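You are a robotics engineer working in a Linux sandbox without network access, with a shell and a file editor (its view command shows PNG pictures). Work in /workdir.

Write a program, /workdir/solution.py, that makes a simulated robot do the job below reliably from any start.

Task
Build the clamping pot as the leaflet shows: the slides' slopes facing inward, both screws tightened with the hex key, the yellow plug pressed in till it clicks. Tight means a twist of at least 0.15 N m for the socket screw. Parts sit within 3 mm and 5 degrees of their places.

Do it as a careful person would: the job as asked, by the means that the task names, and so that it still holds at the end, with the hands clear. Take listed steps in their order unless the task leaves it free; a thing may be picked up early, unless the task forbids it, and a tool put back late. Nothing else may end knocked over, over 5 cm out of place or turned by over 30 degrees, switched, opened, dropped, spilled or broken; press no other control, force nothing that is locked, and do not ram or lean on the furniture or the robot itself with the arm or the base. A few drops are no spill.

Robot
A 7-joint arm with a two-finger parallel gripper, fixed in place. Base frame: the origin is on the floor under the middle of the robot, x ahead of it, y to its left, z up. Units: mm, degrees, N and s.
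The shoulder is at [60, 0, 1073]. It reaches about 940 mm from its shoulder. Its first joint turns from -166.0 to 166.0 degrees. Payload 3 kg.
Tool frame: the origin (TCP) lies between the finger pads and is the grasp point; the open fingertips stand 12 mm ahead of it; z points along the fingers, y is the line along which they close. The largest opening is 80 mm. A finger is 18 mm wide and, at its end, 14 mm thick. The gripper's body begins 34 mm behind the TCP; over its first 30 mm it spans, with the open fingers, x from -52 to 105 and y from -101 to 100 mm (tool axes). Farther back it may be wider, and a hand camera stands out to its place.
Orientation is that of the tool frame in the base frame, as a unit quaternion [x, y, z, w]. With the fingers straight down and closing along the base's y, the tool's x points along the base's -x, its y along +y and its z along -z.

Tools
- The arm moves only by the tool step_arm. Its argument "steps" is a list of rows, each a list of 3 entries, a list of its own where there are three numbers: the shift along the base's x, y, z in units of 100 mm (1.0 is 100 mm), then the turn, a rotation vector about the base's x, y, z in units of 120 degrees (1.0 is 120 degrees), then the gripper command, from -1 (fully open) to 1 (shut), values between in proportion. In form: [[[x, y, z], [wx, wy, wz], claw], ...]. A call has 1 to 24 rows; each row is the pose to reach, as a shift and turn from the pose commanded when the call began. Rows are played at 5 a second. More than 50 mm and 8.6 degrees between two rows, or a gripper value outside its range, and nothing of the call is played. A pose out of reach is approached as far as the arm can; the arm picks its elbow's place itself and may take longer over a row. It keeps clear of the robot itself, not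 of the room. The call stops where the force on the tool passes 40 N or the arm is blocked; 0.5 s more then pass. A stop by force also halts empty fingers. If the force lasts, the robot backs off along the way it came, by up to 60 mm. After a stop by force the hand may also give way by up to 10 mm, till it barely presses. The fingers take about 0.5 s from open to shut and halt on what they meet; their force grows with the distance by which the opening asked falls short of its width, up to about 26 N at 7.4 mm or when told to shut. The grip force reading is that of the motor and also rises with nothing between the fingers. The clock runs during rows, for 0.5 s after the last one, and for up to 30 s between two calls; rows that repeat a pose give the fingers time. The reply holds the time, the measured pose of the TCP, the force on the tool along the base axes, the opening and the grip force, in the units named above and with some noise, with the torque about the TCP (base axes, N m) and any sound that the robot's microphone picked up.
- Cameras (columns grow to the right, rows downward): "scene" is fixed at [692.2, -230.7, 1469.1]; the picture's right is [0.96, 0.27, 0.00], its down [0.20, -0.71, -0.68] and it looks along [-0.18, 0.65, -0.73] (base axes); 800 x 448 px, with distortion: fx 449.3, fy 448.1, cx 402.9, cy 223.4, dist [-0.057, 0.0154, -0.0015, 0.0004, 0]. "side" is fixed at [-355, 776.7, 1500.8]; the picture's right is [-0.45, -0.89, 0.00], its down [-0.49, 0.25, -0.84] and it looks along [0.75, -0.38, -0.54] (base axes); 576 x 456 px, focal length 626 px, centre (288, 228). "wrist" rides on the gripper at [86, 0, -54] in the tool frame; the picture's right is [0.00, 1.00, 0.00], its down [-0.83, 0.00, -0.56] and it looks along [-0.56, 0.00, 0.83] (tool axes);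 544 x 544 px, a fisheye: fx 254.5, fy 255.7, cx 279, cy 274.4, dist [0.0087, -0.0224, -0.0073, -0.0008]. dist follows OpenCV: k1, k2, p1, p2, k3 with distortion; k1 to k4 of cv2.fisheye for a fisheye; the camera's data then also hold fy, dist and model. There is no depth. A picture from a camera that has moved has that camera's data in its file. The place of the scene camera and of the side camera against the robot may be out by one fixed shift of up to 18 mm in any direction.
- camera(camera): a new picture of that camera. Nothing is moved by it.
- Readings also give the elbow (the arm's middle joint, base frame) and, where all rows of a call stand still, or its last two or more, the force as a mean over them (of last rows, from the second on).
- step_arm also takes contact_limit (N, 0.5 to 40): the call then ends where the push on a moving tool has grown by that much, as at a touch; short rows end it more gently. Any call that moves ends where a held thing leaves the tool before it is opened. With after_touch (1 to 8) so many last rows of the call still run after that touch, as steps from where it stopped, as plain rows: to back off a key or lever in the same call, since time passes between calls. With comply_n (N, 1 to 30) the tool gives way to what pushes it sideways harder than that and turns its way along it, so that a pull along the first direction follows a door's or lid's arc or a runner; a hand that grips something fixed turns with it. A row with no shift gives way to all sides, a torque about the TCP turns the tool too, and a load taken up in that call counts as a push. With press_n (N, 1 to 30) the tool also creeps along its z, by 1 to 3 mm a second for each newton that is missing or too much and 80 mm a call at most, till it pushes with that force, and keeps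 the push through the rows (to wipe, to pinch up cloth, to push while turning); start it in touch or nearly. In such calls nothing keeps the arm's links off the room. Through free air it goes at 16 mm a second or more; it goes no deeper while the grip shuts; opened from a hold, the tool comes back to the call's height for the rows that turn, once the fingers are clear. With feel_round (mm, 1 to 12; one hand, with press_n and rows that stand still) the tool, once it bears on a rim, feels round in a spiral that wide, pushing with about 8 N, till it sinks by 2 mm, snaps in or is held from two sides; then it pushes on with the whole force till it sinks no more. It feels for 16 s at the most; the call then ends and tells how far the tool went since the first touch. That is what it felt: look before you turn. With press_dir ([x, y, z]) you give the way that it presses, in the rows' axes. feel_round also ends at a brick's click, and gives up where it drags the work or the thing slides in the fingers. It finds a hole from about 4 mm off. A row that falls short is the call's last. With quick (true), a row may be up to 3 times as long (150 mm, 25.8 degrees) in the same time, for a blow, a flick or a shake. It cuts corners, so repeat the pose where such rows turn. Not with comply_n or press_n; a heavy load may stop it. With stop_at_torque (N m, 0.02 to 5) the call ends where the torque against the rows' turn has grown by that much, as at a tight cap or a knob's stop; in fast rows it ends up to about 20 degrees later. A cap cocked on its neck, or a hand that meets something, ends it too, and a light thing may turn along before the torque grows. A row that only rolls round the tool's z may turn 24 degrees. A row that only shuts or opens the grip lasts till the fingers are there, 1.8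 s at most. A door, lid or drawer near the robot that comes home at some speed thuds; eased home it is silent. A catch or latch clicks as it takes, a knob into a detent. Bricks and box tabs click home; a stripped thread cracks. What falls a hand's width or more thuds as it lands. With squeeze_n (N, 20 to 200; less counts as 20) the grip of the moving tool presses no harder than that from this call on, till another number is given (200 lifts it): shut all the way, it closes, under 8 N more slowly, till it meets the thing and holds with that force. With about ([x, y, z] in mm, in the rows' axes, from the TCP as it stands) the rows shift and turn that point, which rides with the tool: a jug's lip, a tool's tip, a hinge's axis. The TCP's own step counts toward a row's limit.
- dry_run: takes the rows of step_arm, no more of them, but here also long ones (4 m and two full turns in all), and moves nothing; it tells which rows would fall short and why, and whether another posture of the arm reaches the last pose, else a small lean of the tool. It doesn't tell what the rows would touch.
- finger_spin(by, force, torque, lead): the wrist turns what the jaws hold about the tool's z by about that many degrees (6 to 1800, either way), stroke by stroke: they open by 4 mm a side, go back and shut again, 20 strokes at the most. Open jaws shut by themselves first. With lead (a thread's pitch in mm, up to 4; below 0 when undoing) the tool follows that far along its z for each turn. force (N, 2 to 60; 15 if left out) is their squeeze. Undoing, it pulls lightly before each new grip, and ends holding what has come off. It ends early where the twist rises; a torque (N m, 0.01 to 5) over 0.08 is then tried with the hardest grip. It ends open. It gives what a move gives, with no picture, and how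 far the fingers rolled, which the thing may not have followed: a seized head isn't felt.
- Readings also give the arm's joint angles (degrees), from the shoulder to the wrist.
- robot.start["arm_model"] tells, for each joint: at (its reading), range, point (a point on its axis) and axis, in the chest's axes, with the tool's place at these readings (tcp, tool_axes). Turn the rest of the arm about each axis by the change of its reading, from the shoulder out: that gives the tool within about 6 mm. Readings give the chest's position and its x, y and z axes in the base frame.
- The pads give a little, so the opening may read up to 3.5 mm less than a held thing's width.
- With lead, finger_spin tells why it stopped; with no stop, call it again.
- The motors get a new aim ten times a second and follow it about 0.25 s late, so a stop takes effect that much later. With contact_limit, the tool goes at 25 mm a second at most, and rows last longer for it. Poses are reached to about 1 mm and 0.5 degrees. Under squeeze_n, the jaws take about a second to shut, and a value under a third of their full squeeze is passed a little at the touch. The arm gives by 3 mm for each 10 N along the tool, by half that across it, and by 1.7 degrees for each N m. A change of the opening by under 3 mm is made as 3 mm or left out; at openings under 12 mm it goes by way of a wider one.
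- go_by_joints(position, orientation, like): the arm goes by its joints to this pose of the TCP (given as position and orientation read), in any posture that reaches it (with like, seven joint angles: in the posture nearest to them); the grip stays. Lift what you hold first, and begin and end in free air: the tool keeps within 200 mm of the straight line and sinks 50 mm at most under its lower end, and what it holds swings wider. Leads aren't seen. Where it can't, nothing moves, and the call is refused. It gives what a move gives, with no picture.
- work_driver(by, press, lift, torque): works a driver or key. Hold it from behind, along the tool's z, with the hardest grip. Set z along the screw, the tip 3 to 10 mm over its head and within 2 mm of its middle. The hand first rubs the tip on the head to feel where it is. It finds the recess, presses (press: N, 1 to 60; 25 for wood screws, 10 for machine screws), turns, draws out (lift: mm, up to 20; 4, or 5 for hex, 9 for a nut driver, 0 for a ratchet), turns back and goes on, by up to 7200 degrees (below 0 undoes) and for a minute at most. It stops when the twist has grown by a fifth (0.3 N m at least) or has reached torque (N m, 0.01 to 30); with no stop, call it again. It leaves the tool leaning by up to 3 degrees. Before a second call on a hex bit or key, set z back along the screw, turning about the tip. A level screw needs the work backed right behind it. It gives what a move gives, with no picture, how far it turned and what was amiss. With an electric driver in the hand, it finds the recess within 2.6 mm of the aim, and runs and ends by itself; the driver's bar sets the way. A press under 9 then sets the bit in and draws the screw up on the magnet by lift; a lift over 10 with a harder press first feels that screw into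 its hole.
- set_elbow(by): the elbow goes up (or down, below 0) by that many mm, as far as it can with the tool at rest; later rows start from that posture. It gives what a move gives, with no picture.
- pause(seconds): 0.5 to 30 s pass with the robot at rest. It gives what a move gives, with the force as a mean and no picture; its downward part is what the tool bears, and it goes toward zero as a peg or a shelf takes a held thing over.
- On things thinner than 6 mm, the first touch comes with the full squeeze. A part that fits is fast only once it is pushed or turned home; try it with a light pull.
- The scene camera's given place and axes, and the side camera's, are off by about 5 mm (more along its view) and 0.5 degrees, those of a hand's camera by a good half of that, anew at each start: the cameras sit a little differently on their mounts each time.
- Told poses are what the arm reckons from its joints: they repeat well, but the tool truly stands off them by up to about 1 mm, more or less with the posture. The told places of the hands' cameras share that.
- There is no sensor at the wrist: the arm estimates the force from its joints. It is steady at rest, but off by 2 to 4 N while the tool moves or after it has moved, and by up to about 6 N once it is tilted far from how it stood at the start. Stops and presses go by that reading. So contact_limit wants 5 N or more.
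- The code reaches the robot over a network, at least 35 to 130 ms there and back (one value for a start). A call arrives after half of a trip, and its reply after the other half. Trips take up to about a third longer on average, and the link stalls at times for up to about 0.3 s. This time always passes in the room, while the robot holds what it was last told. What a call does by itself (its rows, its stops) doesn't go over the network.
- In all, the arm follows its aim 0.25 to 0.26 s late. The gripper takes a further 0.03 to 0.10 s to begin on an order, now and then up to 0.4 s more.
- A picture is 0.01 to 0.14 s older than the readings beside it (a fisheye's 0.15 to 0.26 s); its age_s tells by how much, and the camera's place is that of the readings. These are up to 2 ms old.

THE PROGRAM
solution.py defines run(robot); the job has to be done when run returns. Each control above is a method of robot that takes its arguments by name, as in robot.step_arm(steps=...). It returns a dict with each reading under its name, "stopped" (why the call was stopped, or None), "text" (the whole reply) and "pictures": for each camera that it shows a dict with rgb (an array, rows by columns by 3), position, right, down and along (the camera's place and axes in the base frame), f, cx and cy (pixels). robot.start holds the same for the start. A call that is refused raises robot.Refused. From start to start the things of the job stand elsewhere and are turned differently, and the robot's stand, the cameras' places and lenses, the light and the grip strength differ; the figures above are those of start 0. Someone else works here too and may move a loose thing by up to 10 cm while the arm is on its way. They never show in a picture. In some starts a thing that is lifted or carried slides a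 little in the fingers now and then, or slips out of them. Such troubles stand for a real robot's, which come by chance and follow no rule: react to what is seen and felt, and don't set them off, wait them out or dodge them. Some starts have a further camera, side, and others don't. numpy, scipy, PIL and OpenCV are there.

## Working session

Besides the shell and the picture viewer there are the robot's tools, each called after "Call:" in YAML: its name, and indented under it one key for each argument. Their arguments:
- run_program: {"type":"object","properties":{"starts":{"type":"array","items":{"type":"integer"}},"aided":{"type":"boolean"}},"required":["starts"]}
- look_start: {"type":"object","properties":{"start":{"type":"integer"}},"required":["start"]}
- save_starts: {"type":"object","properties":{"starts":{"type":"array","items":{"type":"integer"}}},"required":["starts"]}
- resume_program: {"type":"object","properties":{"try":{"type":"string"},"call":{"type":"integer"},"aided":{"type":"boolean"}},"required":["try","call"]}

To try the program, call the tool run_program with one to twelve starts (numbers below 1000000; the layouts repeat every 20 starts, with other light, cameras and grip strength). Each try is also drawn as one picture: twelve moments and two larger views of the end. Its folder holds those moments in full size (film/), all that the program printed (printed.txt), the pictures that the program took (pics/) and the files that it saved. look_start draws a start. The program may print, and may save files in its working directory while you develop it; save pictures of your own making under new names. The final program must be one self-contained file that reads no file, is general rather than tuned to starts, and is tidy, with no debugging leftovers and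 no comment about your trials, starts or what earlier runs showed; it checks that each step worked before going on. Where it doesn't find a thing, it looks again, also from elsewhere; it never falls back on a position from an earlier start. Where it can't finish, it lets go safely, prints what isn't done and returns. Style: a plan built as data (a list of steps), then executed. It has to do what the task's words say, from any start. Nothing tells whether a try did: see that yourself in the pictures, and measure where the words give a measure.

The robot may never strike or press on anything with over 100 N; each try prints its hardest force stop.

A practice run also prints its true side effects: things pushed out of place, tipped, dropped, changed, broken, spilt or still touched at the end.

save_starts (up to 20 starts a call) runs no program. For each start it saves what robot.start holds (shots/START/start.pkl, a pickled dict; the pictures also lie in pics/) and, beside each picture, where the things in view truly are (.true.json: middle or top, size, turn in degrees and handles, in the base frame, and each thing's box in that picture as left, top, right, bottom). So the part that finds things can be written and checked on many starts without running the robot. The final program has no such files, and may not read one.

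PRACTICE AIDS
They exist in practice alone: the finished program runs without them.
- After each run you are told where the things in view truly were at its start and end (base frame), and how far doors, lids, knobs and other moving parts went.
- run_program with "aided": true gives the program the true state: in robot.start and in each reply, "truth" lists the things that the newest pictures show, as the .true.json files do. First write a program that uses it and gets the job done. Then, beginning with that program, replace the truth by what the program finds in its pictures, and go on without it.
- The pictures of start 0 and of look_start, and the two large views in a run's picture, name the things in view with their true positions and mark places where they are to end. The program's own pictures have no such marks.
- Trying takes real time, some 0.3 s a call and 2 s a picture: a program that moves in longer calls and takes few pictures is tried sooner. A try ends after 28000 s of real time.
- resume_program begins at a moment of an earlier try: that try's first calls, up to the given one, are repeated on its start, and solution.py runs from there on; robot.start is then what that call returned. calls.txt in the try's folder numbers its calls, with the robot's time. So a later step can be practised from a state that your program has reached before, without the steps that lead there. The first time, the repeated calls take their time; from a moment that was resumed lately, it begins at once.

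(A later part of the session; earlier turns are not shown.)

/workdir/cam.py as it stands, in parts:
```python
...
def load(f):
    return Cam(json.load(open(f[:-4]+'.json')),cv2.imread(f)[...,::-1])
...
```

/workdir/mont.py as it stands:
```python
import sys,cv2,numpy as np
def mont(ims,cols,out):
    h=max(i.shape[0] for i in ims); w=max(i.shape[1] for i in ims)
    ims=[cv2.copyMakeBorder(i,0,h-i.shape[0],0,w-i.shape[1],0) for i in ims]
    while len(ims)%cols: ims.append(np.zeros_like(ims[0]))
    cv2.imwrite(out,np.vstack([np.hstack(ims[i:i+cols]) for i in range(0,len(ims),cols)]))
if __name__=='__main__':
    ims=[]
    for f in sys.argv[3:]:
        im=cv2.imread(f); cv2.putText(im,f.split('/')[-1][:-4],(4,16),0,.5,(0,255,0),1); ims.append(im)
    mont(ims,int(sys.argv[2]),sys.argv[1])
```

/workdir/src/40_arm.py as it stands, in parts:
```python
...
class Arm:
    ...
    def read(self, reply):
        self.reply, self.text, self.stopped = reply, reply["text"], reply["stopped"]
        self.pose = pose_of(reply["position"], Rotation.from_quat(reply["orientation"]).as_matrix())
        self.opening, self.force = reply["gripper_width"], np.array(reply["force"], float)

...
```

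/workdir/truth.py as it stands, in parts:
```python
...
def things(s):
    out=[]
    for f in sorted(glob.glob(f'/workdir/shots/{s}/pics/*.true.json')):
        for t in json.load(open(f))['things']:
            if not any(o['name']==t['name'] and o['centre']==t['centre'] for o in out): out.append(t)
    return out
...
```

```bash
cd /workdir && ls && cat src/10_geometry.py src/20_shapes.py
```

```text
__pycache__
cam.py
dev.py
fit0.py
lib.py
m2.py
m6.pkl
mont.py
pics
runs
shots
solution.py
src
start0
truth.py
"""Builds the clamping pot: finds the kit, fits its parts in the leaflet's order and checks each one.

Lengths are in mm and angles in degrees. A pose is a 4 x 4 matrix in the robot's base frame.
"""
import itertools
import re
from dataclasses import dataclass, field

import cv2
import numpy as np
from scipy import ndimage
from scipy.spatial import ConvexHull
from scipy.spatial.transform import Rotation

# ---------------------------------------------------------------- geometry

X, Y, Z = np.eye(3)


def unit(v):
    return v / (np.linalg.norm(v, axis=-1, keepdims=True) + 1e-12)


def wrap(angle, period=360.0):
    return (angle + period / 2) % period - period / 2


def heading(v):
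    return np.degrees(np.arctan2(v[1], v[0]))


def level(angle):
    """The level unit vector with this heading."""
    return np.array([np.cos(np.radians(angle)), np.sin(np.radians(angle)), 0.0])


def angle_between(a, b):
    return np.degrees(np.arccos(np.clip(unit(a) @ unit(b), -1, 1)))


def turn(vector):
    """The rotation matrix of a rotation vector."""
    return cv2.Rodrigues(np.radians(np.asarray(vector, float)))[0]


def turn_of(matrix):
    return Rotation.from_matrix(matrix[:3, :3]).as_rotvec(degrees=True)


def swing(a, b):
    """The shortest rotation that takes direction a to direction b."""
    axis = np.cross(a, b)
    if np.linalg.norm(axis) < 1e-9:
        axis = np.cross(a, X if abs(unit(a)[0]) < 0.9 else Y)
    return turn(unit(axis) * angle_between(a, b))


def pose_of(position=(0, 0, 0), rotation=None):
    pose = np.eye(4)
    pose[:3, 3] = position
    if rotation is not None:
        pose[:3, :3] = rotation
    return pose


def upright(position, yaw=0.0):
    return pose_of(position, turn(Z * yaw))


def inverse(pose):
    return pose_of(-pose[:3, :3].T @ pose[:3, 3], pose[:3, :3].T)


def carry(pose, points):
    return np.asarray(points, float) @ pose[:3, :3].T + pose[:3, 3]


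def shifted(pose, shift):
    return pose_of(pose[:3, 3] + shift, pose[:3, :3])


def nudged(pose, change):
    """The pose after a shift (change[:3]) and a turn about its own origin (change[3:])."""
    return pose_of(pose[:3, 3] + change[:3], turn(change[3:]) @ pose[:3, :3])


def change_between(start, end):
    return np.r_[end[:3, 3] - start[:3, 3], turn_of(end[:3, :3] @ start[:3, :3].T)]


def ring(radius, count, centre=(0, 0, 0)):
    angles = (np.arange(count) + 0.5) * 2 * np.pi / count
    return np.c_[np.cos(angles), np.sin(angles), 0 * angles] * radius + centre


def box(xs, ys, zs):
    return np.array(list(itertools.product(xs, ys, zs)), float)


def drum(radius, low, high, centre=(0, 0)):
    count = 16 if radius < 10 else 32
    return np.vstack([ring(radius, count, (*centre, z)) for z in (low, high)])


def along(a, b, step):
    count = max(2, int(round(np.linalg.norm(b - a) / step)))
    return a + (b - a) * ((np.arange(count) + 0.5) / count)[:, None]


class Solid:
    """A convex body."""

    def __init__(self, corners):
        self.corners = np.asarray(corners, float)
        self.planes = np.unique(ConvexHull(self.corners).equations.round(6), axis=0)
        self.middle = (self.corners.min(0) + self.corners.max(0)) / 2
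        self.radius = np.linalg.norm(self.corners - self.middle, axis=1).max()
        on = abs(self.corners @ self.planes[:, :3].T + self.planes[:, 3]) < 1e-3
        shared = np.triu(on.astype(int) @ on.T, 1)
        self.ridges = [(self.corners[i], self.corners[j]) for i, j in zip(*np.nonzero(shared >= 2))]

    def gap(self, points):
        """How far each point lies outside (below zero: inside)."""
        return (points @ self.planes[:, :3].T + self.planes[:, 3]).max(-1)

    def hides(self, points, eye, margin):
        """Whether the body, grown by margin, stands between each point and the eye."""
        hidden = np.zeros(len(points), bool)
        rays = unit(points - eye)
        near = np.linalg.norm(np.cross(rays, self.middle - eye), axis=1) < self.radius + 2 * abs(margin)
        start = points[near] @ self.planes[:, :3].T + self.planes[:, 3] - margin
        rate = (eye - points[near]) @ self.planes[:, :3].T + 1e-12
        crossing = -start / rate
        enters = np.where(rate < 0, crossing, 0).max(1, initial=0)
        leaves = np.where(rate > 0, crossing, 1).min(1, initial=1)
        hidden[near] = enters < leaves
        return hidden


class Shape:
    """A rigid thing in its own axes: convex bodies, and the edges that a camera can see on it."""

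    def __init__(self, step=2.0):
        self.step = step
        self.solids, self.barrels = [], []
        self.points, self.tangents, self.skin = np.zeros((3, 0, 3))

    def body(self, corners):
        solid = Solid(corners)
        self.solids.append(solid)
        ridges = [along(a, b, 2 * self.step) for a, b in solid.ridges if np.linalg.norm(a - b) > 3 * self.step]
        self.skin = np.vstack([self.skin, solid.corners, *ridges])
        return self

    def block(self, corners):
        self.body(corners)
        for a, b in self.solids[-1].ridges:
            self.line(a, b)
        return self

    def cylinder(self, radius, low, high, rims=None):
        self.body(drum(radius, low, high))
        self.barrels.append((radius, low, high))
        for z in (low, high) if rims is None else rims:
            self.circle(radius, (0, 0, z))
        return self

    def line(self, a, b):
        a, b = np.array(a, float), np.array(b, float)
        points = along(a, b, self.step)
        return self.edge(points, np.tile(unit(b - a), (len(points), 1)))

    def circle(self, radius, centre):
        points = ring(radius, max(16, int(2 * np.pi * radius / self.step)))
        return self.edge(points + centre, unit(np.cross(Z, points)))

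    def edge(self, points, tangents):
        self.points, self.tangents = np.vstack([self.points, points]), np.vstack([self.tangents, tangents])
        return self

    def hides(self, pose, points, eye, margin):
        back = inverse(pose)
        points, eye = carry(back, points), carry(back, eye)
        return np.any([solid.hides(points, eye, margin) for solid in self.solids], axis=0)

    def gap(self, pose, points):
        points = carry(inverse(pose), points)
        return np.min([solid.gap(points) for solid in self.solids], axis=0)

    def edges_from(self, eye):
        """Points and tangents of the edges that show from the eye, outlines of cylinders included."""
        points, tangents = [self.points], [self.tangents]
        distance = np.hypot(eye[0], eye[1])
        for radius, low, high in self.barrels:
            for side in (1, -1) if distance > 1.5 * radius else ():
                foot = radius * level(heading(eye) + side * np.degrees(np.arccos(radius / distance)))
                points.append(along(foot + Z * low, foot + Z * high, self.step))
                tangents.append(np.tile(Z, (len(points[-1]), 1)))
        points, tangents = np.vstack(points), np.vstack(tangents)
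        shown = ~self.hides(np.eye(4), points, eye, -0.12)
        return points[shown], tangents[shown]


# ---------------------------------------------------------------- the things and their sizes

BENCH_GUESS = 740.0          # the height at which the first look for the kit is aimed
HOUSING_HEIGHT = 44.5
CHANNEL_DEPTH = 7.0
POCKET_DEPTH = 14.0
HOLE = 32.5                  # the dowel and screw holes lie at (+-HOLE, +-HOLE)
DOWEL_HOLES = [(HOLE, HOLE), (-HOLE, -HOLE)]
SCREW_HOLES = [(HOLE, -HOLE), (-HOLE, HOLE)]
COVER_DISC, COVER_HEIGHT = 18.0, 32.0
TRAY_HEIGHT, MAT_HEIGHT = 24.0, 12.0
TRAY_HOLES = [(-52, -69), (-12, -69), (-52, -112.5), (-12, -112.5)]


def housing_shape():
    """Its origin is the middle of its top face."""
    shape = Shape(2.5).body(drum(65, -HOUSING_HEIGHT, 0)).circle(65, (0, 0, 0))
    shape.body(box((-85, 85), (-75, 75), (-HOUSING_HEIGHT, 17 - HOUSING_HEIGHT)))
    for quarter in range(4):
        arm = turn(Z * 90 * quarter)
        for a, b in (((17, 8.2), (58, 8.2)), ((17, -8.2), (58, -8.2)), ((59.45, -7), (59.45, 7))):
            shape.line(arm @ (*a, 0), arm @ (*b, 0))
    for hole in DOWEL_HOLES:
        shape.circle(7.5, (*hole, 0))
    return shape


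def slab_shape(width, length, height):
    """Its origin is the middle of its top face."""
    shape = Shape(6).body(box((-width / 2, width / 2), (-length / 2, length / 2), (-height, 0)))
    for side in (-0.5, 0.5):
        shape.line((side * width, 7 - length / 2, 0), (side * width, length / 2 - 7, 0))
        shape.line((7 - width / 2, side * length, 0), (width / 2 - 7, side * length, 0))
    return shape


def tray_shape():
    shape = slab_shape(160, 280, TRAY_HEIGHT)
    for hole in TRAY_HOLES:
        shape.circle(4.5, (*hole, 0))
    return shape


def cover_shape():
    """Its origin is the middle of its underside."""
    shape = Shape(2.5).cylinder(65, 0, COVER_DISC).cylinder(27, COVER_DISC, COVER_HEIGHT)
    for hole in DOWEL_HOLES:
        shape.circle(7.5, (*hole, COVER_DISC))
    for hole in SCREW_HOLES:
        shape.circle(4.5, (*hole, COVER_DISC))
    return shape.circle(15.5, (0, 0, COVER_HEIGHT))


def slide_shape():
    """The slope looks along -x."""
    profile = ((11, -8), (11, 8), (-1, 8), (-11, -2), (-11, -8))
    return Shape(1.5).block([(x, y, z) for x, z in profile for y in (-8, 8)])


def hand_shape(opening):
    """The fingers, then the hand's body, its box, its camera and the wrist, in the tool's axes."""
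    shape = Shape(1.5)
    for side in (1, -1):
        def at(xs, ys, zs):
            return box(xs, side * (opening / 2 + np.array(ys)), zs)
        shape.body(at((-9, 9), (0, 14), (-6, 12)))
        shape.body(np.vstack([at((-9, 9), (8, 14), (-6,)), at((-10.5, 10.5), (14, 26.5), (-22,)),
                              at((-10.5, 10.5), (3, 26.5), (-34,))]))
    shape.step = 5
    shape.body(box((-21, 21), (-102, 102), (-100, -34)))
    shape.body(box((-52, -21), (-22, 22), (-94, -49)))
    shape.body([(x, y, z) for x, z in ((97, -46), (111, -66), (89, -82), (74, -61)) for y in (-14, 14)])
    shape.body(drum(56, -260, -100))
    shape.body(box((-32, 32), (-92, 0), (-150, -100)))
    return shape


HOUSING, TRAY, MAT = housing_shape(), tray_shape(), slab_shape(130, 204, MAT_HEIGHT)
```

```bash
cd /workdir && cat src/30_vision.py src/40_arm.py
```

```text
# ---------------------------------------------------------------- pictures

class View:
    """One picture with its camera. For the wrist camera, mount is the camera's pose in the tool's axes."""

    def __init__(self, picture, tool=None, opening=80.0, mount=None):
        self.image = picture["rgb"].astype(np.float32)
        self.smooth = cv2.GaussianBlur(self.image, (0, 0), 0.7)
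        self.focal = np.array([picture["f"], picture.get("fy", picture["f"])])
        self.centre = np.array([picture["cx"], picture["cy"]])
        self.fisheye = picture.get("model") == "fisheye"
        self.dist = np.array(picture.get("dist", np.zeros(5)), float)
        axes = np.array([picture["right"], picture["down"], picture["along"]], float).T
        self.told = pose_of(picture["position"], Rotation.from_matrix(axes).as_matrix())
        self.tool, self.opening = tool, opening
        self.pose = self.told if mount is None else tool @ mount
        self.masks = {}

    @property
    def eye(self):
        return self.pose[:3, 3]

    def lens(self, points):
        """Pixels of points given in the camera's axes."""
        k = self.dist
        if self.fisheye:
            radius = np.hypot(points[..., 0], points[..., 1]) + 1e-9
            angle = np.minimum(np.arctan2(radius, points[..., 2]), 1.3)
            bent = angle * (1 + np.polyval([*k[3::-1], 0], angle ** 2))
            return points[..., :2] * (bent / radius)[..., None] * self.focal + self.centre
        x, y = np.moveaxis(points[..., :2] / np.maximum(points[..., 2:], 1e-3), -1, 0)
        r2 = x * x + y * y
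        gain = 1 + np.polyval([k[4], k[1], k[0], 0], np.minimum(r2, 2))
        return np.stack([x * gain + 2 * k[2] * x * y + k[3] * (r2 + 2 * x * x),
                         y * gain + k[2] * (r2 + 2 * y * y) + 2 * k[3] * x * y], -1) * self.focal + self.centre

    def project(self, points):
        return self.lens((points - self.eye) @ self.pose[:3, :3])

    def within(self, pixels, border=8):
        size = np.array(self.image.shape[1::-1])
        inside = ((pixels > border) & (pixels < size - 1 - border)).all(-1)
        return inside & (np.linalg.norm(pixels - self.centre, axis=-1) < size[0] / 2 - border) if self.fisheye else inside

    def shows(self, points, things=(), margin=1.0):
        """Whether each point is in the picture and not behind the hand or one of the things."""
        shown = self.within(self.project(points))
        if self.tool is not None:
            back = inverse(self.tool)
            local, eye = carry(back, points), carry(back, self.eye)
            for solid in hand(self.opening).solids[:5]:
                shown &= ~solid.hides(local, eye, min(margin, 1.0))
        for thing in things:
            shown &= ~thing.shape.hides(thing.pose, points, self.eye, margin)
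        return shown

    def sample(self, image, points):
        return sample(image, self.project(points))

    def mask(self, colour):
        """How much each pixel has of that colour, from 0 to 1."""
        if colour not in self.masks:
            self.masks[colour] = np.clip(COLOURS[colour](*self.balanced()), 0, 1).astype(np.float32)
        return self.masks[colour]

    def balanced(self):
        """Red, green and blue, scaled so that the picture's light grey parts are about 1."""
        if "balanced" not in self.masks:
            pixels = self.smooth[::4, ::4].reshape(-1, 3)
            grey = pixels[(np.ptp(pixels, axis=1) < 0.2 * pixels.max(1)) & (pixels.min(1) > 25)]
            cast = np.median(grey / grey.mean(1, keepdims=True), axis=0)
            white = cast * np.percentile(grey.mean(1), 65)
            self.masks["balanced"] = np.moveaxis(self.smooth / white.astype(np.float32), -1, 0)
        return self.masks["balanced"]


def ramp(value, low, high):
    return np.clip((value - low) / (high - low), 0, 1)


COLOURS = {
    "yellow": lambda r, g, b: ramp((np.minimum(r, g) - b) / (g + 0.12), 0.24, 0.44) * ramp(g / (r + 0.01), 0.5, 0.6),
    "red": lambda r, g, b: ramp((r - np.maximum(g, b)) / (r + 0.12), 0.25, 0.45) * ramp((g - b) / (r + 0.12), 0.2, 0.1),
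    "orange": lambda r, g, b: ramp((r - g) / (r + 0.12), 0.3, 0.45) * ramp((g - b) / (r + 0.12), 0.06, 0.14),
    "blue": lambda r, g, b: ramp((b - r) / (b + 0.12), 0.2, 0.45) * ramp((b - g) / (b + 0.12), 0.05, 0.2),
    "green": lambda r, g, b: ramp((g - (r + b) / 2) / (g + 0.12), 0.05, 0.25) * ramp((g - r) / (g + 0.12), 0.02, 0.12),
    "cream": lambda r, g, b: ramp((r - b) / (r + 0.12), 0.06, 0.13) * ramp((r - b) / (r + 0.12), 0.45, 0.35),
    "dark": lambda r, g, b: ramp(np.maximum(np.maximum(r, g), b), 0.75, 0.55),
    "black": lambda r, g, b: ramp(np.maximum(np.maximum(r, g), b), 0.6, 0.3),
}
HANDS = {}


def hand(opening):
    key = round(2 * opening) / 2
    if key not in HANDS:
        HANDS[key] = hand_shape(key)
    return HANDS[key]


def sample(image, pixels):
    """The image's values at any array of pixels."""
    flat = np.clip(pixels, -9, 9999).reshape(-1, 2).astype(np.float32)
    rows = np.pad(flat, ((0, 1024 - len(flat) % 1024), (0, 0))).reshape(-1, 1024, 2)
    values = cv2.remap(image, rows, None, cv2.INTER_LINEAR).reshape(-1, *image.shape[2:])
    return values[:len(flat)].reshape(*pixels.shape[:-1], *image.shape[2:])


def grid(centre, reach, step):
    """A level square of points around centre, indexed [y, x]."""
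    offsets = np.arange(-reach, reach + step / 2, step)
    xs, ys = np.meshgrid(offsets, offsets)
    return np.stack([xs, ys, 0 * xs], -1) + centre


def peaks(score, least, spacing):
    """Indices of the local maxima above least, the highest first."""
    found = []
    tops = np.argwhere((score == ndimage.maximum_filter(score, 3)) & (score > least))
    for index in sorted(tops, key=lambda i: -score[tuple(i)]):
        if all(np.hypot(*(index - other)) > spacing for other in found):
            found.append(index)
    return [tuple(index) for index in found]


# ---------------------------------------------------------------- fitting shapes to edges

@dataclass
class Edges:
    """Points of a shape's edges, and the lines in one picture on which they were found."""
    points: np.ndarray
    pixels: np.ndarray
    normals: np.ndarray
    weights: np.ndarray

    def misses(self, view, in_camera):
        return ((view.lens(carry(in_camera, self.points)) - self.pixels) * self.normals).sum(1)

    def slopes(self, view, in_camera, changed):
        """The misses, and how they grow toward each of the slightly changed poses."""
        misses = self.misses(view, in_camera)
        return misses, np.array([self.misses(view, pose) - misses for pose in changed]).T

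    def trust(self, misses, window):
        return self.weights / (1 + (misses / max(0.5, window / 4)) ** 2) ** 2


def find_edges(view, shape, pose, window, things=()):
    """Looks up to window pixels to both sides of each edge of the shape for a step in the picture."""
    points, tangents = shape.edges_from(carry(inverse(pose), view.eye))
    shown = view.shows(carry(pose, points), things)
    points, tangents = points[shown], tangents[shown]
    pixels = view.project(carry(pose, points))
    forward = unit(view.project(carry(pose, points + 0.1 * tangents)) - pixels)
    normals = forward[:, ::-1] * (-1, 1)
    offsets = np.arange(-window - 1.5, window + 1.6, 0.5)
    lines = pixels[:, None] + offsets[:, None] * normals[:, None]
    profile = np.mean([sample(view.smooth, lines + side * forward[:, None]) for side in (-1, 0, 1)], axis=0)
    rise = profile[:, 2:] - profile[:, :-2]
    grey = rise.mean(2, keepdims=True)
    steep = np.sqrt(grey[..., 0] ** 2 + 2 * ((rise - grey) ** 2).sum(2))
    crest = (steep[:, 1:-1] >= steep[:, :-2]) & (steep[:, 1:-1] > steep[:, 2:])
    offsets = offsets[2:-2]
    best = np.argmax(crest * np.sqrt(steep[:, 1:-1]) * np.exp(-0.7 * (offsets / window) ** 2), axis=1)
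    rows = np.arange(len(points))
    before, top, after = (steep[rows, best + i] for i in range(3))
    found = offsets[best] + 0.25 * (before - after) / np.minimum(before - 2 * top + after, -1e-6)
    weights = crest[rows, best] * ramp(top, 1.2, 5)
    return Edges(points, pixels + normals * np.clip(found, -99, 99)[:, None], normals, weights)


EDGE_NOISE = 0.7     # pixels
PROBES = 0.01 * np.eye(6)


def fit(shape, pose, views, spread, windows=(5, 3, 2, 1.5), things=(), axes=None):
    """Moves the shape onto the edges in the views. Returns its pose and the share of edges that agree.

    spread tells how far the pose may be out, along and about the given axes (the base's by default).
    """
    basis = np.kron(np.eye(2), np.eye(3) if axes is None else axes)
    stiffness = basis @ np.diag(1 / np.square(spread)) @ basis.T
    guess, agree = pose, np.zeros(1)
    for window in windows:
        found = [(view, find_edges(view, shape, pose, window, things)) for view in views]
        for _ in range(3):
            matrix, pull, agree = stiffness.copy(), stiffness @ change_between(pose, guess), []
            changed = [nudged(pose, probe) for probe in PROBES]
            for view, edges in found:
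                back = inverse(view.pose)
                misses, slopes = edges.slopes(view, back @ pose, [back @ other for other in changed])
                weighted = slopes.T * edges.trust(misses, window) / (0.01 * EDGE_NOISE ** 2)
                matrix += weighted @ slopes / 0.01
                pull -= weighted @ misses
                agree.append(edges.weights * np.exp(-0.5 * (misses / 0.8) ** 2))
            pose = nudged(pose, np.linalg.solve(matrix, pull))
    agree = np.concatenate(agree)
    return pose, agree.sum() / max(len(agree), 12)


def calibrate(views, sightings, mount):
    """Finds the wrist camera's true mount together with the housing's pose, from views all round it.

    sightings holds the housing's pose as each view alone gives it. Every view may also be a little
    out by itself, as the arm's reckoning is.
    """
    housing = sightings[0]
    spread = np.r_[5, 5, 5, 0.5, 0.5, 0.5, 20, 20, 20, 0.02, 0.02, 20, np.tile([0.3] * 3 + [0.06] * 3, len(views))]
    state = np.zeros(len(spread))

    def in_camera(view, own):
        return inverse(nudged(view.tool @ nudged(mount, own[:6]), own[12:])) @ nudged(housing, own[6:12])

    found = [find_edges(view, HOUSING, sighting, 1.5) for view, sighting in zip(views, sightings)]
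    for window in (200, 100, 20, 8, 4, 2, 2, 2):
        matrix, pull, agree = np.diag(1 / spread ** 2), -state / spread ** 2, []
        for i, (view, edges) in enumerate(zip(views, found)):
            slot = np.r_[:12, 12 + 6 * i:18 + 6 * i]
            changed = [in_camera(view, state[slot] + probe) for probe in 0.01 * np.eye(18)]
            misses, slopes = edges.slopes(view, in_camera(view, state[slot]), changed)
            weighted = slopes.T * edges.trust(misses, window) / (0.01 * EDGE_NOISE ** 2)
            matrix[np.ix_(slot, slot)] += weighted @ slopes / 0.01
            pull[slot] -= weighted @ misses
            agree.append(np.mean(edges.weights * np.exp(-0.5 * (misses / 0.8) ** 2)))
        state += np.linalg.solve(matrix, pull)
    return nudged(mount, state[:6]), nudged(housing, state[6:12]), min(agree)


# ---------------------------------------------------------------- the arm

DOWN = np.diag([-1.0, 1.0, -1.0])
SHOULDER = np.array([60.0, 0.0, 1073.0])
YAW_RANGE = (-105.0, 195.0)      # of the tool, against the direction in which the arm points


def tool_turn(yaw, tilt=0.0, roll=0.0):
    """Fingers down, the camera looking along yaw. A positive tilt lifts the camera's side."""
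    return turn(Z * yaw) @ turn(Y * tilt) @ turn(X * roll) @ DOWN


def lean_and_yaw(pose):
    """The tool's lean off the vertical (a rotation vector), and its yaw as the wrist joint has to count it."""
    lean = swing(-Z, pose[:3, 2])
    bearing = heading(pose[:3, 3] - 210 * pose[:3, 2] - SHOULDER)
    yaw = heading((lean.T @ pose[:3, :3] @ DOWN)[:, 0])
    return turn_of(lean), bearing + 45 + wrap(yaw - bearing - 45), bearing


def strain(pose):
    """Roughly how far the pose lies beyond what the arm reaches with ease; below zero it is within."""
    _, yaw, bearing = lean_and_yaw(pose)
    wrist = pose[:3, 3] - 210 * pose[:3, 2] - SHOULDER
    ahead = wrist @ pose[:3, 2]
    stretch = np.hypot(np.sqrt(max(wrist @ wrist - ahead ** 2, 0)) - 88, ahead)
    return max(stretch - 708, 330 - stretch, YAW_RANGE[0] - yaw + bearing, yaw - bearing - YAW_RANGE[1])


def between(start, end, step=45.0):
    """Poses from start (left out) to end, turning the way round that the wrist allows."""
    (lean0, yaw0, _), (lean1, yaw1, _) = lean_and_yaw(start), lean_and_yaw(end)
    shift = end[:3, 3] - start[:3, 3]
    count = int(np.ceil(max(1e-3, np.linalg.norm(shift) / step, (np.linalg.norm(lean1 - lean0) + abs(yaw1 - yaw0)) / 8)))
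    return [pose_of(start[:3, 3] + share * shift,
                    turn(lean0 + share * (lean1 - lean0)) @ tool_turn(yaw0 + share * (yaw1 - yaw0)))
            for share in np.arange(1, count + 1) / count]


class Arm:
    """Drives the robot to absolute poses and keeps its last readings."""

    def __init__(self, robot):
        self.robot = robot
        self.read(robot.start)
        self.aim = self.pose
        self.claw = float(np.clip(1 - self.opening / 40, -1, 1))
        self.mount = inverse(self.pose) @ View(robot.start["pictures"]["wrist"]).told

    def read(self, reply):
        self.reply, self.text, self.stopped = reply, reply["text"], reply["stopped"]
        self.pose = pose_of(reply["position"], Rotation.from_quat(reply["orientation"]).as_matrix())
        self.opening, self.force = reply["gripper_width"], np.array(reply["force"], float)

    def rows(self, poses):
        changes = [change_between(self.aim, pose) for pose in poses]
        return [[(change[:3] / 100).tolist(), (change[3:] / 120).tolist(), self.claw] for change in changes]

    def play(self, poses, **options):
        """Goes through the poses. Returns whether it came to the last one without a stop."""
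        for first in range(0, len(poses), 20):
            batch = poses[first:first + 20]
            self.read(self.robot.step_arm(steps=self.rows(batch), **options))
            short = "out of reach" in self.text
            self.aim = self.pose if self.stopped or short or "press_n" in options else batch[-1]
            if self.stopped or short:
                return False
        return True

    def move(self, *poses, step=45.0, settle=1, **options):
        path = [self.aim]
        for pose in poses:
            path += between(path[-1], pose, step)
        return self.play(path[1:] + path[-1:] * settle, **options)

    def grip(self, opening, **options):
        self.claw = float(np.clip(1 - opening / 40, -1, 1))
        self.play([self.aim] * 2, **options)

    def look(self):
        return View(self.robot.camera(camera="wrist")["pictures"]["wrist"], self.pose, self.opening, self.mount)

    def pose_to_see(self, target, yaw, tilt, distance):
        """The tool pose that has the target in the middle of the wrist picture."""
        rotation = tool_turn(yaw, tilt)
        return pose_of(target - rotation @ carry(self.mount, Z * distance), rotation)
```

```bash
cd /workdir && cat src/50_find.py lib.py truth.py solution.py; nproc; free -g
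```

```text
# ---------------------------------------------------------------- finding the kit

def disc(radius):
    size = int(np.ceil(radius))
    kernel = (np.hypot(*np.mgrid[-size:size + 1, -size:size + 1]) <= radius).astype(np.float32)
    return kernel / kernel.sum()


def spot(image, inner, outer):
    """How much more of the image lies within inner cells of each cell than in the ring out to outer."""
    within, all_of = (cv2.filter2D(image.astype(np.float32), -1, disc(r)) for r in (inner, outer))
    return within - (all_of * outer ** 2 - within * inner ** 2) / (outer ** 2 - inner ** 2)


def kit_guesses(views):
    """Places to look for the housing: it stands between the blue cover and the red springs."""
    points = grid(np.array([0, 0, BENCH_GUESS + 30]), 1000, 4)
    guesses = []
    for view in views:
        shown = view.within(view.project(points), 1)
        blue, red = (view.sample(view.mask(colour), points) * shown for colour in ("blue", "red"))
        round_blue = spot(blue, 16.5, 25)
        springs = cv2.filter2D(np.minimum(np.maximum(spot(red, 2.5, 6), 0), red), -1, disc(24))
        for index in peaks(round_blue, 0.4, 20)[:3]:
            apart = np.linalg.norm(points - points[index], axis=-1)
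            beside = springs * (apart > 280) * (apart < 480)
            middle = points[beside >= 0.9 * beside.max()].mean(0) if beside.max() > 0.005 else points[index]
            guesses.append((round_blue[index] + min(20 * beside.max(), 0.5), (points[index] + middle) / 2))
    return [place for _, place in sorted(guesses, key=lambda guess: -guess[0])]


def ring_pairs(view, centre, reach):
    """Poses of the things that have two green rings on a diagonal, as the housing and the cover do."""
    points = grid(centre, reach, 1.0)
    green = view.sample(view.mask("green"), points) * view.within(view.project(points))
    score = spot(green, 8.5, 14)
    rings = [(score[index], points[index]) for index in peaks(score, 0.04, 10)[:12]]
    pairs = [(min(s, t), upright((a + b) / 2, heading(b - a) - 45)) for (s, a), (t, b) in itertools.combinations(rings, 2)
             if abs(np.linalg.norm(b - a) / np.hypot(2 * HOLE, 2 * HOLE) - 1) < 0.1]
    return [pose for _, pose in sorted(pairs, key=lambda pair: -pair[0])]


def find_housing(view, centre, reach, yaw=None):
    """The housing's pose from one view; of its two like headings, the one nearer to yaw."""
    for pose in ring_pairs(view, centre, reach):
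        if view.sample(view.mask("blue"), carry(pose, ring(50, 24))).mean() < 0.2:
            if yaw is not None and abs(wrap(heading(pose[:, 0]) - yaw)) > 90:
                pose = pose @ upright((0, 0, 0), 180)
            pose, agree = fit(HOUSING, pose, [view], [5, 5, 15, 0.3, 0.3, 4], (8, 6, 4, 3, 2, 1.5))
            if agree > 0.5:
                return pose
    return None
import glob,pickle,json,sys,time
for _f in sorted(glob.glob('/workdir/src/*.py')): exec(compile(open(_f).read(),_f,'exec'))
np.set_printoptions(precision=2,suppress=True,linewidth=200)
sys.path.insert(0,'/workdir')
from mont import mont
def draw(view,items,scale=2,crop=None,gain=1.4,things=()):
    im=cv2.resize(np.clip(view.image[...,::-1]*gain,0,255).astype(np.uint8),None,fx=scale,fy=scale,interpolation=cv2.INTER_CUBIC)
    for shape,pose in items:
        P,_=shape.edges_from(carry(inverse(pose),view.eye)) if len(shape.points) else (shape.skin,0)
        P=carry(pose,P)
        if len(shape.points): P=P[view.shows(P,things)]
        for u in (view.project(P)+.5)*scale-.5: cv2.circle(im,(int(round(u[0])),int(round(u[1]))),1 if scale>2.5 else 0,(255,0,255),-1)
    if crop is not None:
        c=(view.project(np.array(crop[0],float))*scale).astype(int); r=int(crop[1]*scale)
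        im=cv2.copyMakeBorder(im,r,r,r,r,0)[max(c[1],0):c[1]+2*r,max(c[0],0):c[0]+2*r]
    return np.ascontiguousarray(im)
import json,glob,numpy as np
def things(s):
    out=[]
    for f in sorted(glob.glob(f'/workdir/shots/{s}/pics/*.true.json')):
        for t in json.load(open(f))['things']:
            if not any(o['name']==t['name'] and o['centre']==t['centre'] for o in out): out.append(t)
    return out
if __name__=='__main__':
    for s in range(20):
        T=things(s)
        h=[t for t in T if t['name']=='pot housing'][0]
        a=np.radians(h['yaw']); R=np.array([[np.cos(a),np.sin(a)],[-np.sin(a),np.cos(a)]])
        print('==',s,h['centre'],h['yaw'],h['size'],len(T), 'r',int(np.hypot(h['centre'][0]-60,h['centre'][1])))
        for n in sorted({t['name'] for t in T}):
            if n=='pot housing': continue
            print('  ',n[-6:],*[(*(R@(np.array(t['centre'][:2])-h['centre'][:2])).round().astype(int).tolist(),int(t['centre'][2]-h['foot_top_z'][0]),int((t['yaw']-h['yaw']+180)%360-180),t['tilt']) for t in T if t['name']==n])
exec(open('/workdir/lib.py').read())
def run(robot):
    a=Arm(robot); out=[]
    def snap(tag):
        r=robot.camera(camera='wrist'); p=r['pictures']['wrist']
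        out.append(dict(pic=dict(p),tool=a.pose,w=a.opening,tag=tag,truth=r['truth'])); return View(p,a.pose,a.opening,a.mount)
    g=kit_guesses([View(p) for p in robot.start['pictures'].values()])[0]
    b=heading(g-SHOULDER)
    a.move(a.pose_to_see(g,b,5,290),settle=2); v=snap('over')
    h=find_housing(v,g,330); m0=a.mount
    V=[]
    for dy,tilt,dist in [(0,0,165),(-85,5,165),(-85,30,165),(0,-20,200),(85,5,165),(85,30,165),(170,10,165)]:
        a.move(a.pose_to_see(h[:3,3],b+dy,tilt,dist),settle=2); V.append(snap('cal'))
    a.mount,h2,q=calibrate(V,[find_housing(v,h[:3,3],80,heading(h[:,0])) for v in V],a.mount); print('cal',change_between(m0,a.mount),change_between(h,h2),h2[:3,3],heading(h2[:,0]),q, robot.start['truth'][0]['centre'],robot.start['truth'][0]['yaw']); h=h2
    T=robot.start['truth']; cov=[t for t in T if 'cover' in t['name']][0]
    tray=upright(cov['centre'],cov['yaw'])@pose_of((0,-68,0)); mat=np.mean([t['centre'] for t in T if 'slide' in t['name']],0)
    a.move(shifted(a.aim,Z*60))
    eyes=[('mat',mat+level(b)*u+level(b+90)*w) for u,w in [(0,-60),(-20,60),(-120,0)]]+[('tray',carry(tray,(x,y,0))) for x,y in [(-130,60),(-130,-130),(110,-170),(120,10)]]
    for tag,e in eyes:
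        e=np.r_[e[:2],985]
        for tilt in (25,12,0,-12,-25):
            R=tool_turn(heading(e-SHOULDER),tilt); p=pose_of(e-R@a.mount[:3,3],R)
            if strain(p)<0: break
        a.move(p,settle=2); snap(tag)
    pickle.dump(dict(views=out,mount=a.mount,housing=h),open('views.pkl','wb'))
2
               total        used        free      shared  buff/cache   available
Mem:               3           0           3           0           0           3
Swap:              0           0           0
```

View /workdir/start0/pics/000_scene.png

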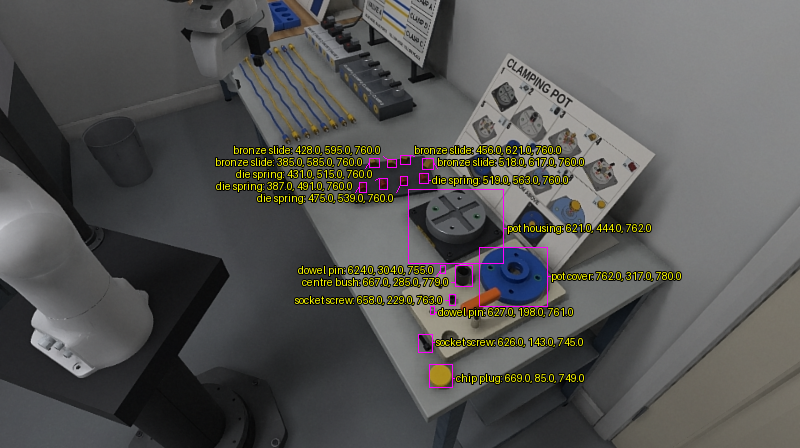

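```bash
cd /workdir && ls runs runs/006_start14 runs/006_start14/pics runs/004_start6 | head -60; python3 -c "
import truth,json
for t in truth.things(6): print(json.dumps(t))
"
```

```text
runs:
002_start3
003_start3
004_start6
005_start0
005_start1
005_start2
005_start3
005_start4
005_start5
005_start6
005_start7
005_start8
005_start9
006_start10
006_start11
006_start12
006_start13
006_start14
006_start15
006_start16
006_start17
006_start18
006_start19

runs/004_start6:
calls.txt
film
film.png
pics
printed.txt
solution.py
views.pkl

runs/006_start14:
calls.txt
film
film.png
pics
printed.txt
solution.py

runs/006_start14/pics:
000_scene.json
000_scene.png
000_side.json
000_side.png
000_wrist.json
000_wrist.png
002_wrist.json
002_wrist.png
{"name": "pot housing", "centre": [496.0, 366.0, 762.0], "size": [170.0, 150.0, 45.0], "yaw": -48.0, "tilt": 0, "foot_top_z": [740.0, 784.0], "box": [305, 223, 431, 319]}
{"name": "bronze slide", "centre": [289.0, 497.0, 760.0], "size": [22.0, 16.0, 16.0], "yaw": -90.0, "tilt": 0, "foot_top_z": [752.0, 768.0], "box": [307, 376, 325, 396]}
{"name": "die spring", "centre": [362.0, 439.0, 760.0], "size": [16.0, 16.0, 21.0], "yaw": 52.0, "tilt": 90, "foot_top_z": [752.0, 768.0], "box": [337, 326, 353, 342]}
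{"name": "bronze slide", "centre": [316.0, 473.0, 760.0], "size": [22.0, 16.0, 16.0], "yaw": 66.0, "tilt": 0, "foot_top_z": [752.0, 768.0], "box": [319, 357, 338, 374]}
{"name": "die spring", "centre": [392.0, 479.0, 760.0], "size": [16.0, 16.0, 21.0], "yaw": 52.0, "tilt": 90, "foot_top_z": [752.0, 768.0], "box": [306, 317, 322, 333]}
{"name": "bronze slide", "centre": [373.0, 568.0, 760.0], "size": [22.0, 16.0, 16.0], "yaw": 129.0, "tilt": 0, "foot_top_z": [752.0, 768.0], "box": [245, 343, 266, 361]}
{"name": "die spring", "centre": [423.0, 518.0, 760.0], "size": [16.0, 16.0, 21.0], "yaw": 52.0, "tilt": 90, "foot_top_z": [752.0, 768.0], "box": [277, 309, 292, 324]}
{"name": "bronze slide", "centre": [432.0, 597.0, 760.0], "size": [22.0, 16.0, 16.0], "yaw": -47.0, "tilt": 0, "foot_top_z": [752.0, 768.0], "box": [223, 314, 241, 334]}
{"name": "die spring", "centre": [453.0, 558.0, 760.0], "size": [16.0, 16.0, 21.0], "yaw": 52.0, "tilt": 90, "foot_top_z": [752.0, 768.0], "box": [248, 300, 263, 315]}
{"name": "centre bush", "centre": [596.0, 214.0, 779.0], "size": [29.0, 29.0, 30.0], "yaw": -45.0, "tilt": 0, "foot_top_z": [764.0, 794.0], "box": [426, 189, 442, 212]}
{"name": "pot cover", "centre": [692.0, 246.0, 780.0], "size": [130.0, 130.0, 32.0], "yaw": -45.0, "tilt": 0, "foot_top_z": [764.0, 796.0], "box": [368, 155, 435, 201]}
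{"name": "dowel pin", "centre": [625.0, 310.0, 755.0], "size": [8.0, 8.0, 30.0], "yaw": 35.0, "tilt": 0, "foot_top_z": [740.0, 770.0], "box": [378, 204, 383, 218]}
{"name": "dowel pin", "centre": [570.0, 247.0, 755.0], "size": [8.0, 8.0, 30.0], "yaw": 28.0, "tilt": 0, "foot_top_z": [740.0, 770.0], "box": [419, 215, 424, 230]}
{"name": "socket screw", "centre": [559.0, 187.0, 763.0], "size": [13.0, 13.0, 33.0], "yaw": -45.0, "tilt": 0, "foot_top_z": [746.0, 779.0], "box": [452, 207, 459, 218]}
{"name": "chip plug", "centre": [600.0, 83.0, 766.0], "size": [38.0, 38.0, 19.0], "yaw": -45.0, "tilt": 0, "foot_top_z": [757.0, 776.0], "box": [487, 182, 507, 198]}
{"name": "orange hex key", "centre": [638.0, 121.0, 799.0], "size": [76.0, 18.0, 106.0], "yaw": 45.0, "tilt": 0, "foot_top_z": [746.0, 852.0], "box": [454, 141, 495, 176]}
```

```bash
cd /workdir && cat > t1.py <<'E'
exec(open('lib.py').read())
d=pickle.load(open('runs/005_start0/views.pkl','rb'))
ims=[np.clip(v['pic']['rgb'][...,::-1]*1.3,0,255).astype(np.uint8) for v in d['views']]
ims=[cv2.imread('runs/006_start14/pics/002_wrist.png')]+[ims[i] for i in (1,8,11,12,13)]
mont(ims,3,'/tmp/a.png')
E
python3 t1.py
```

```text
(no output)
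```

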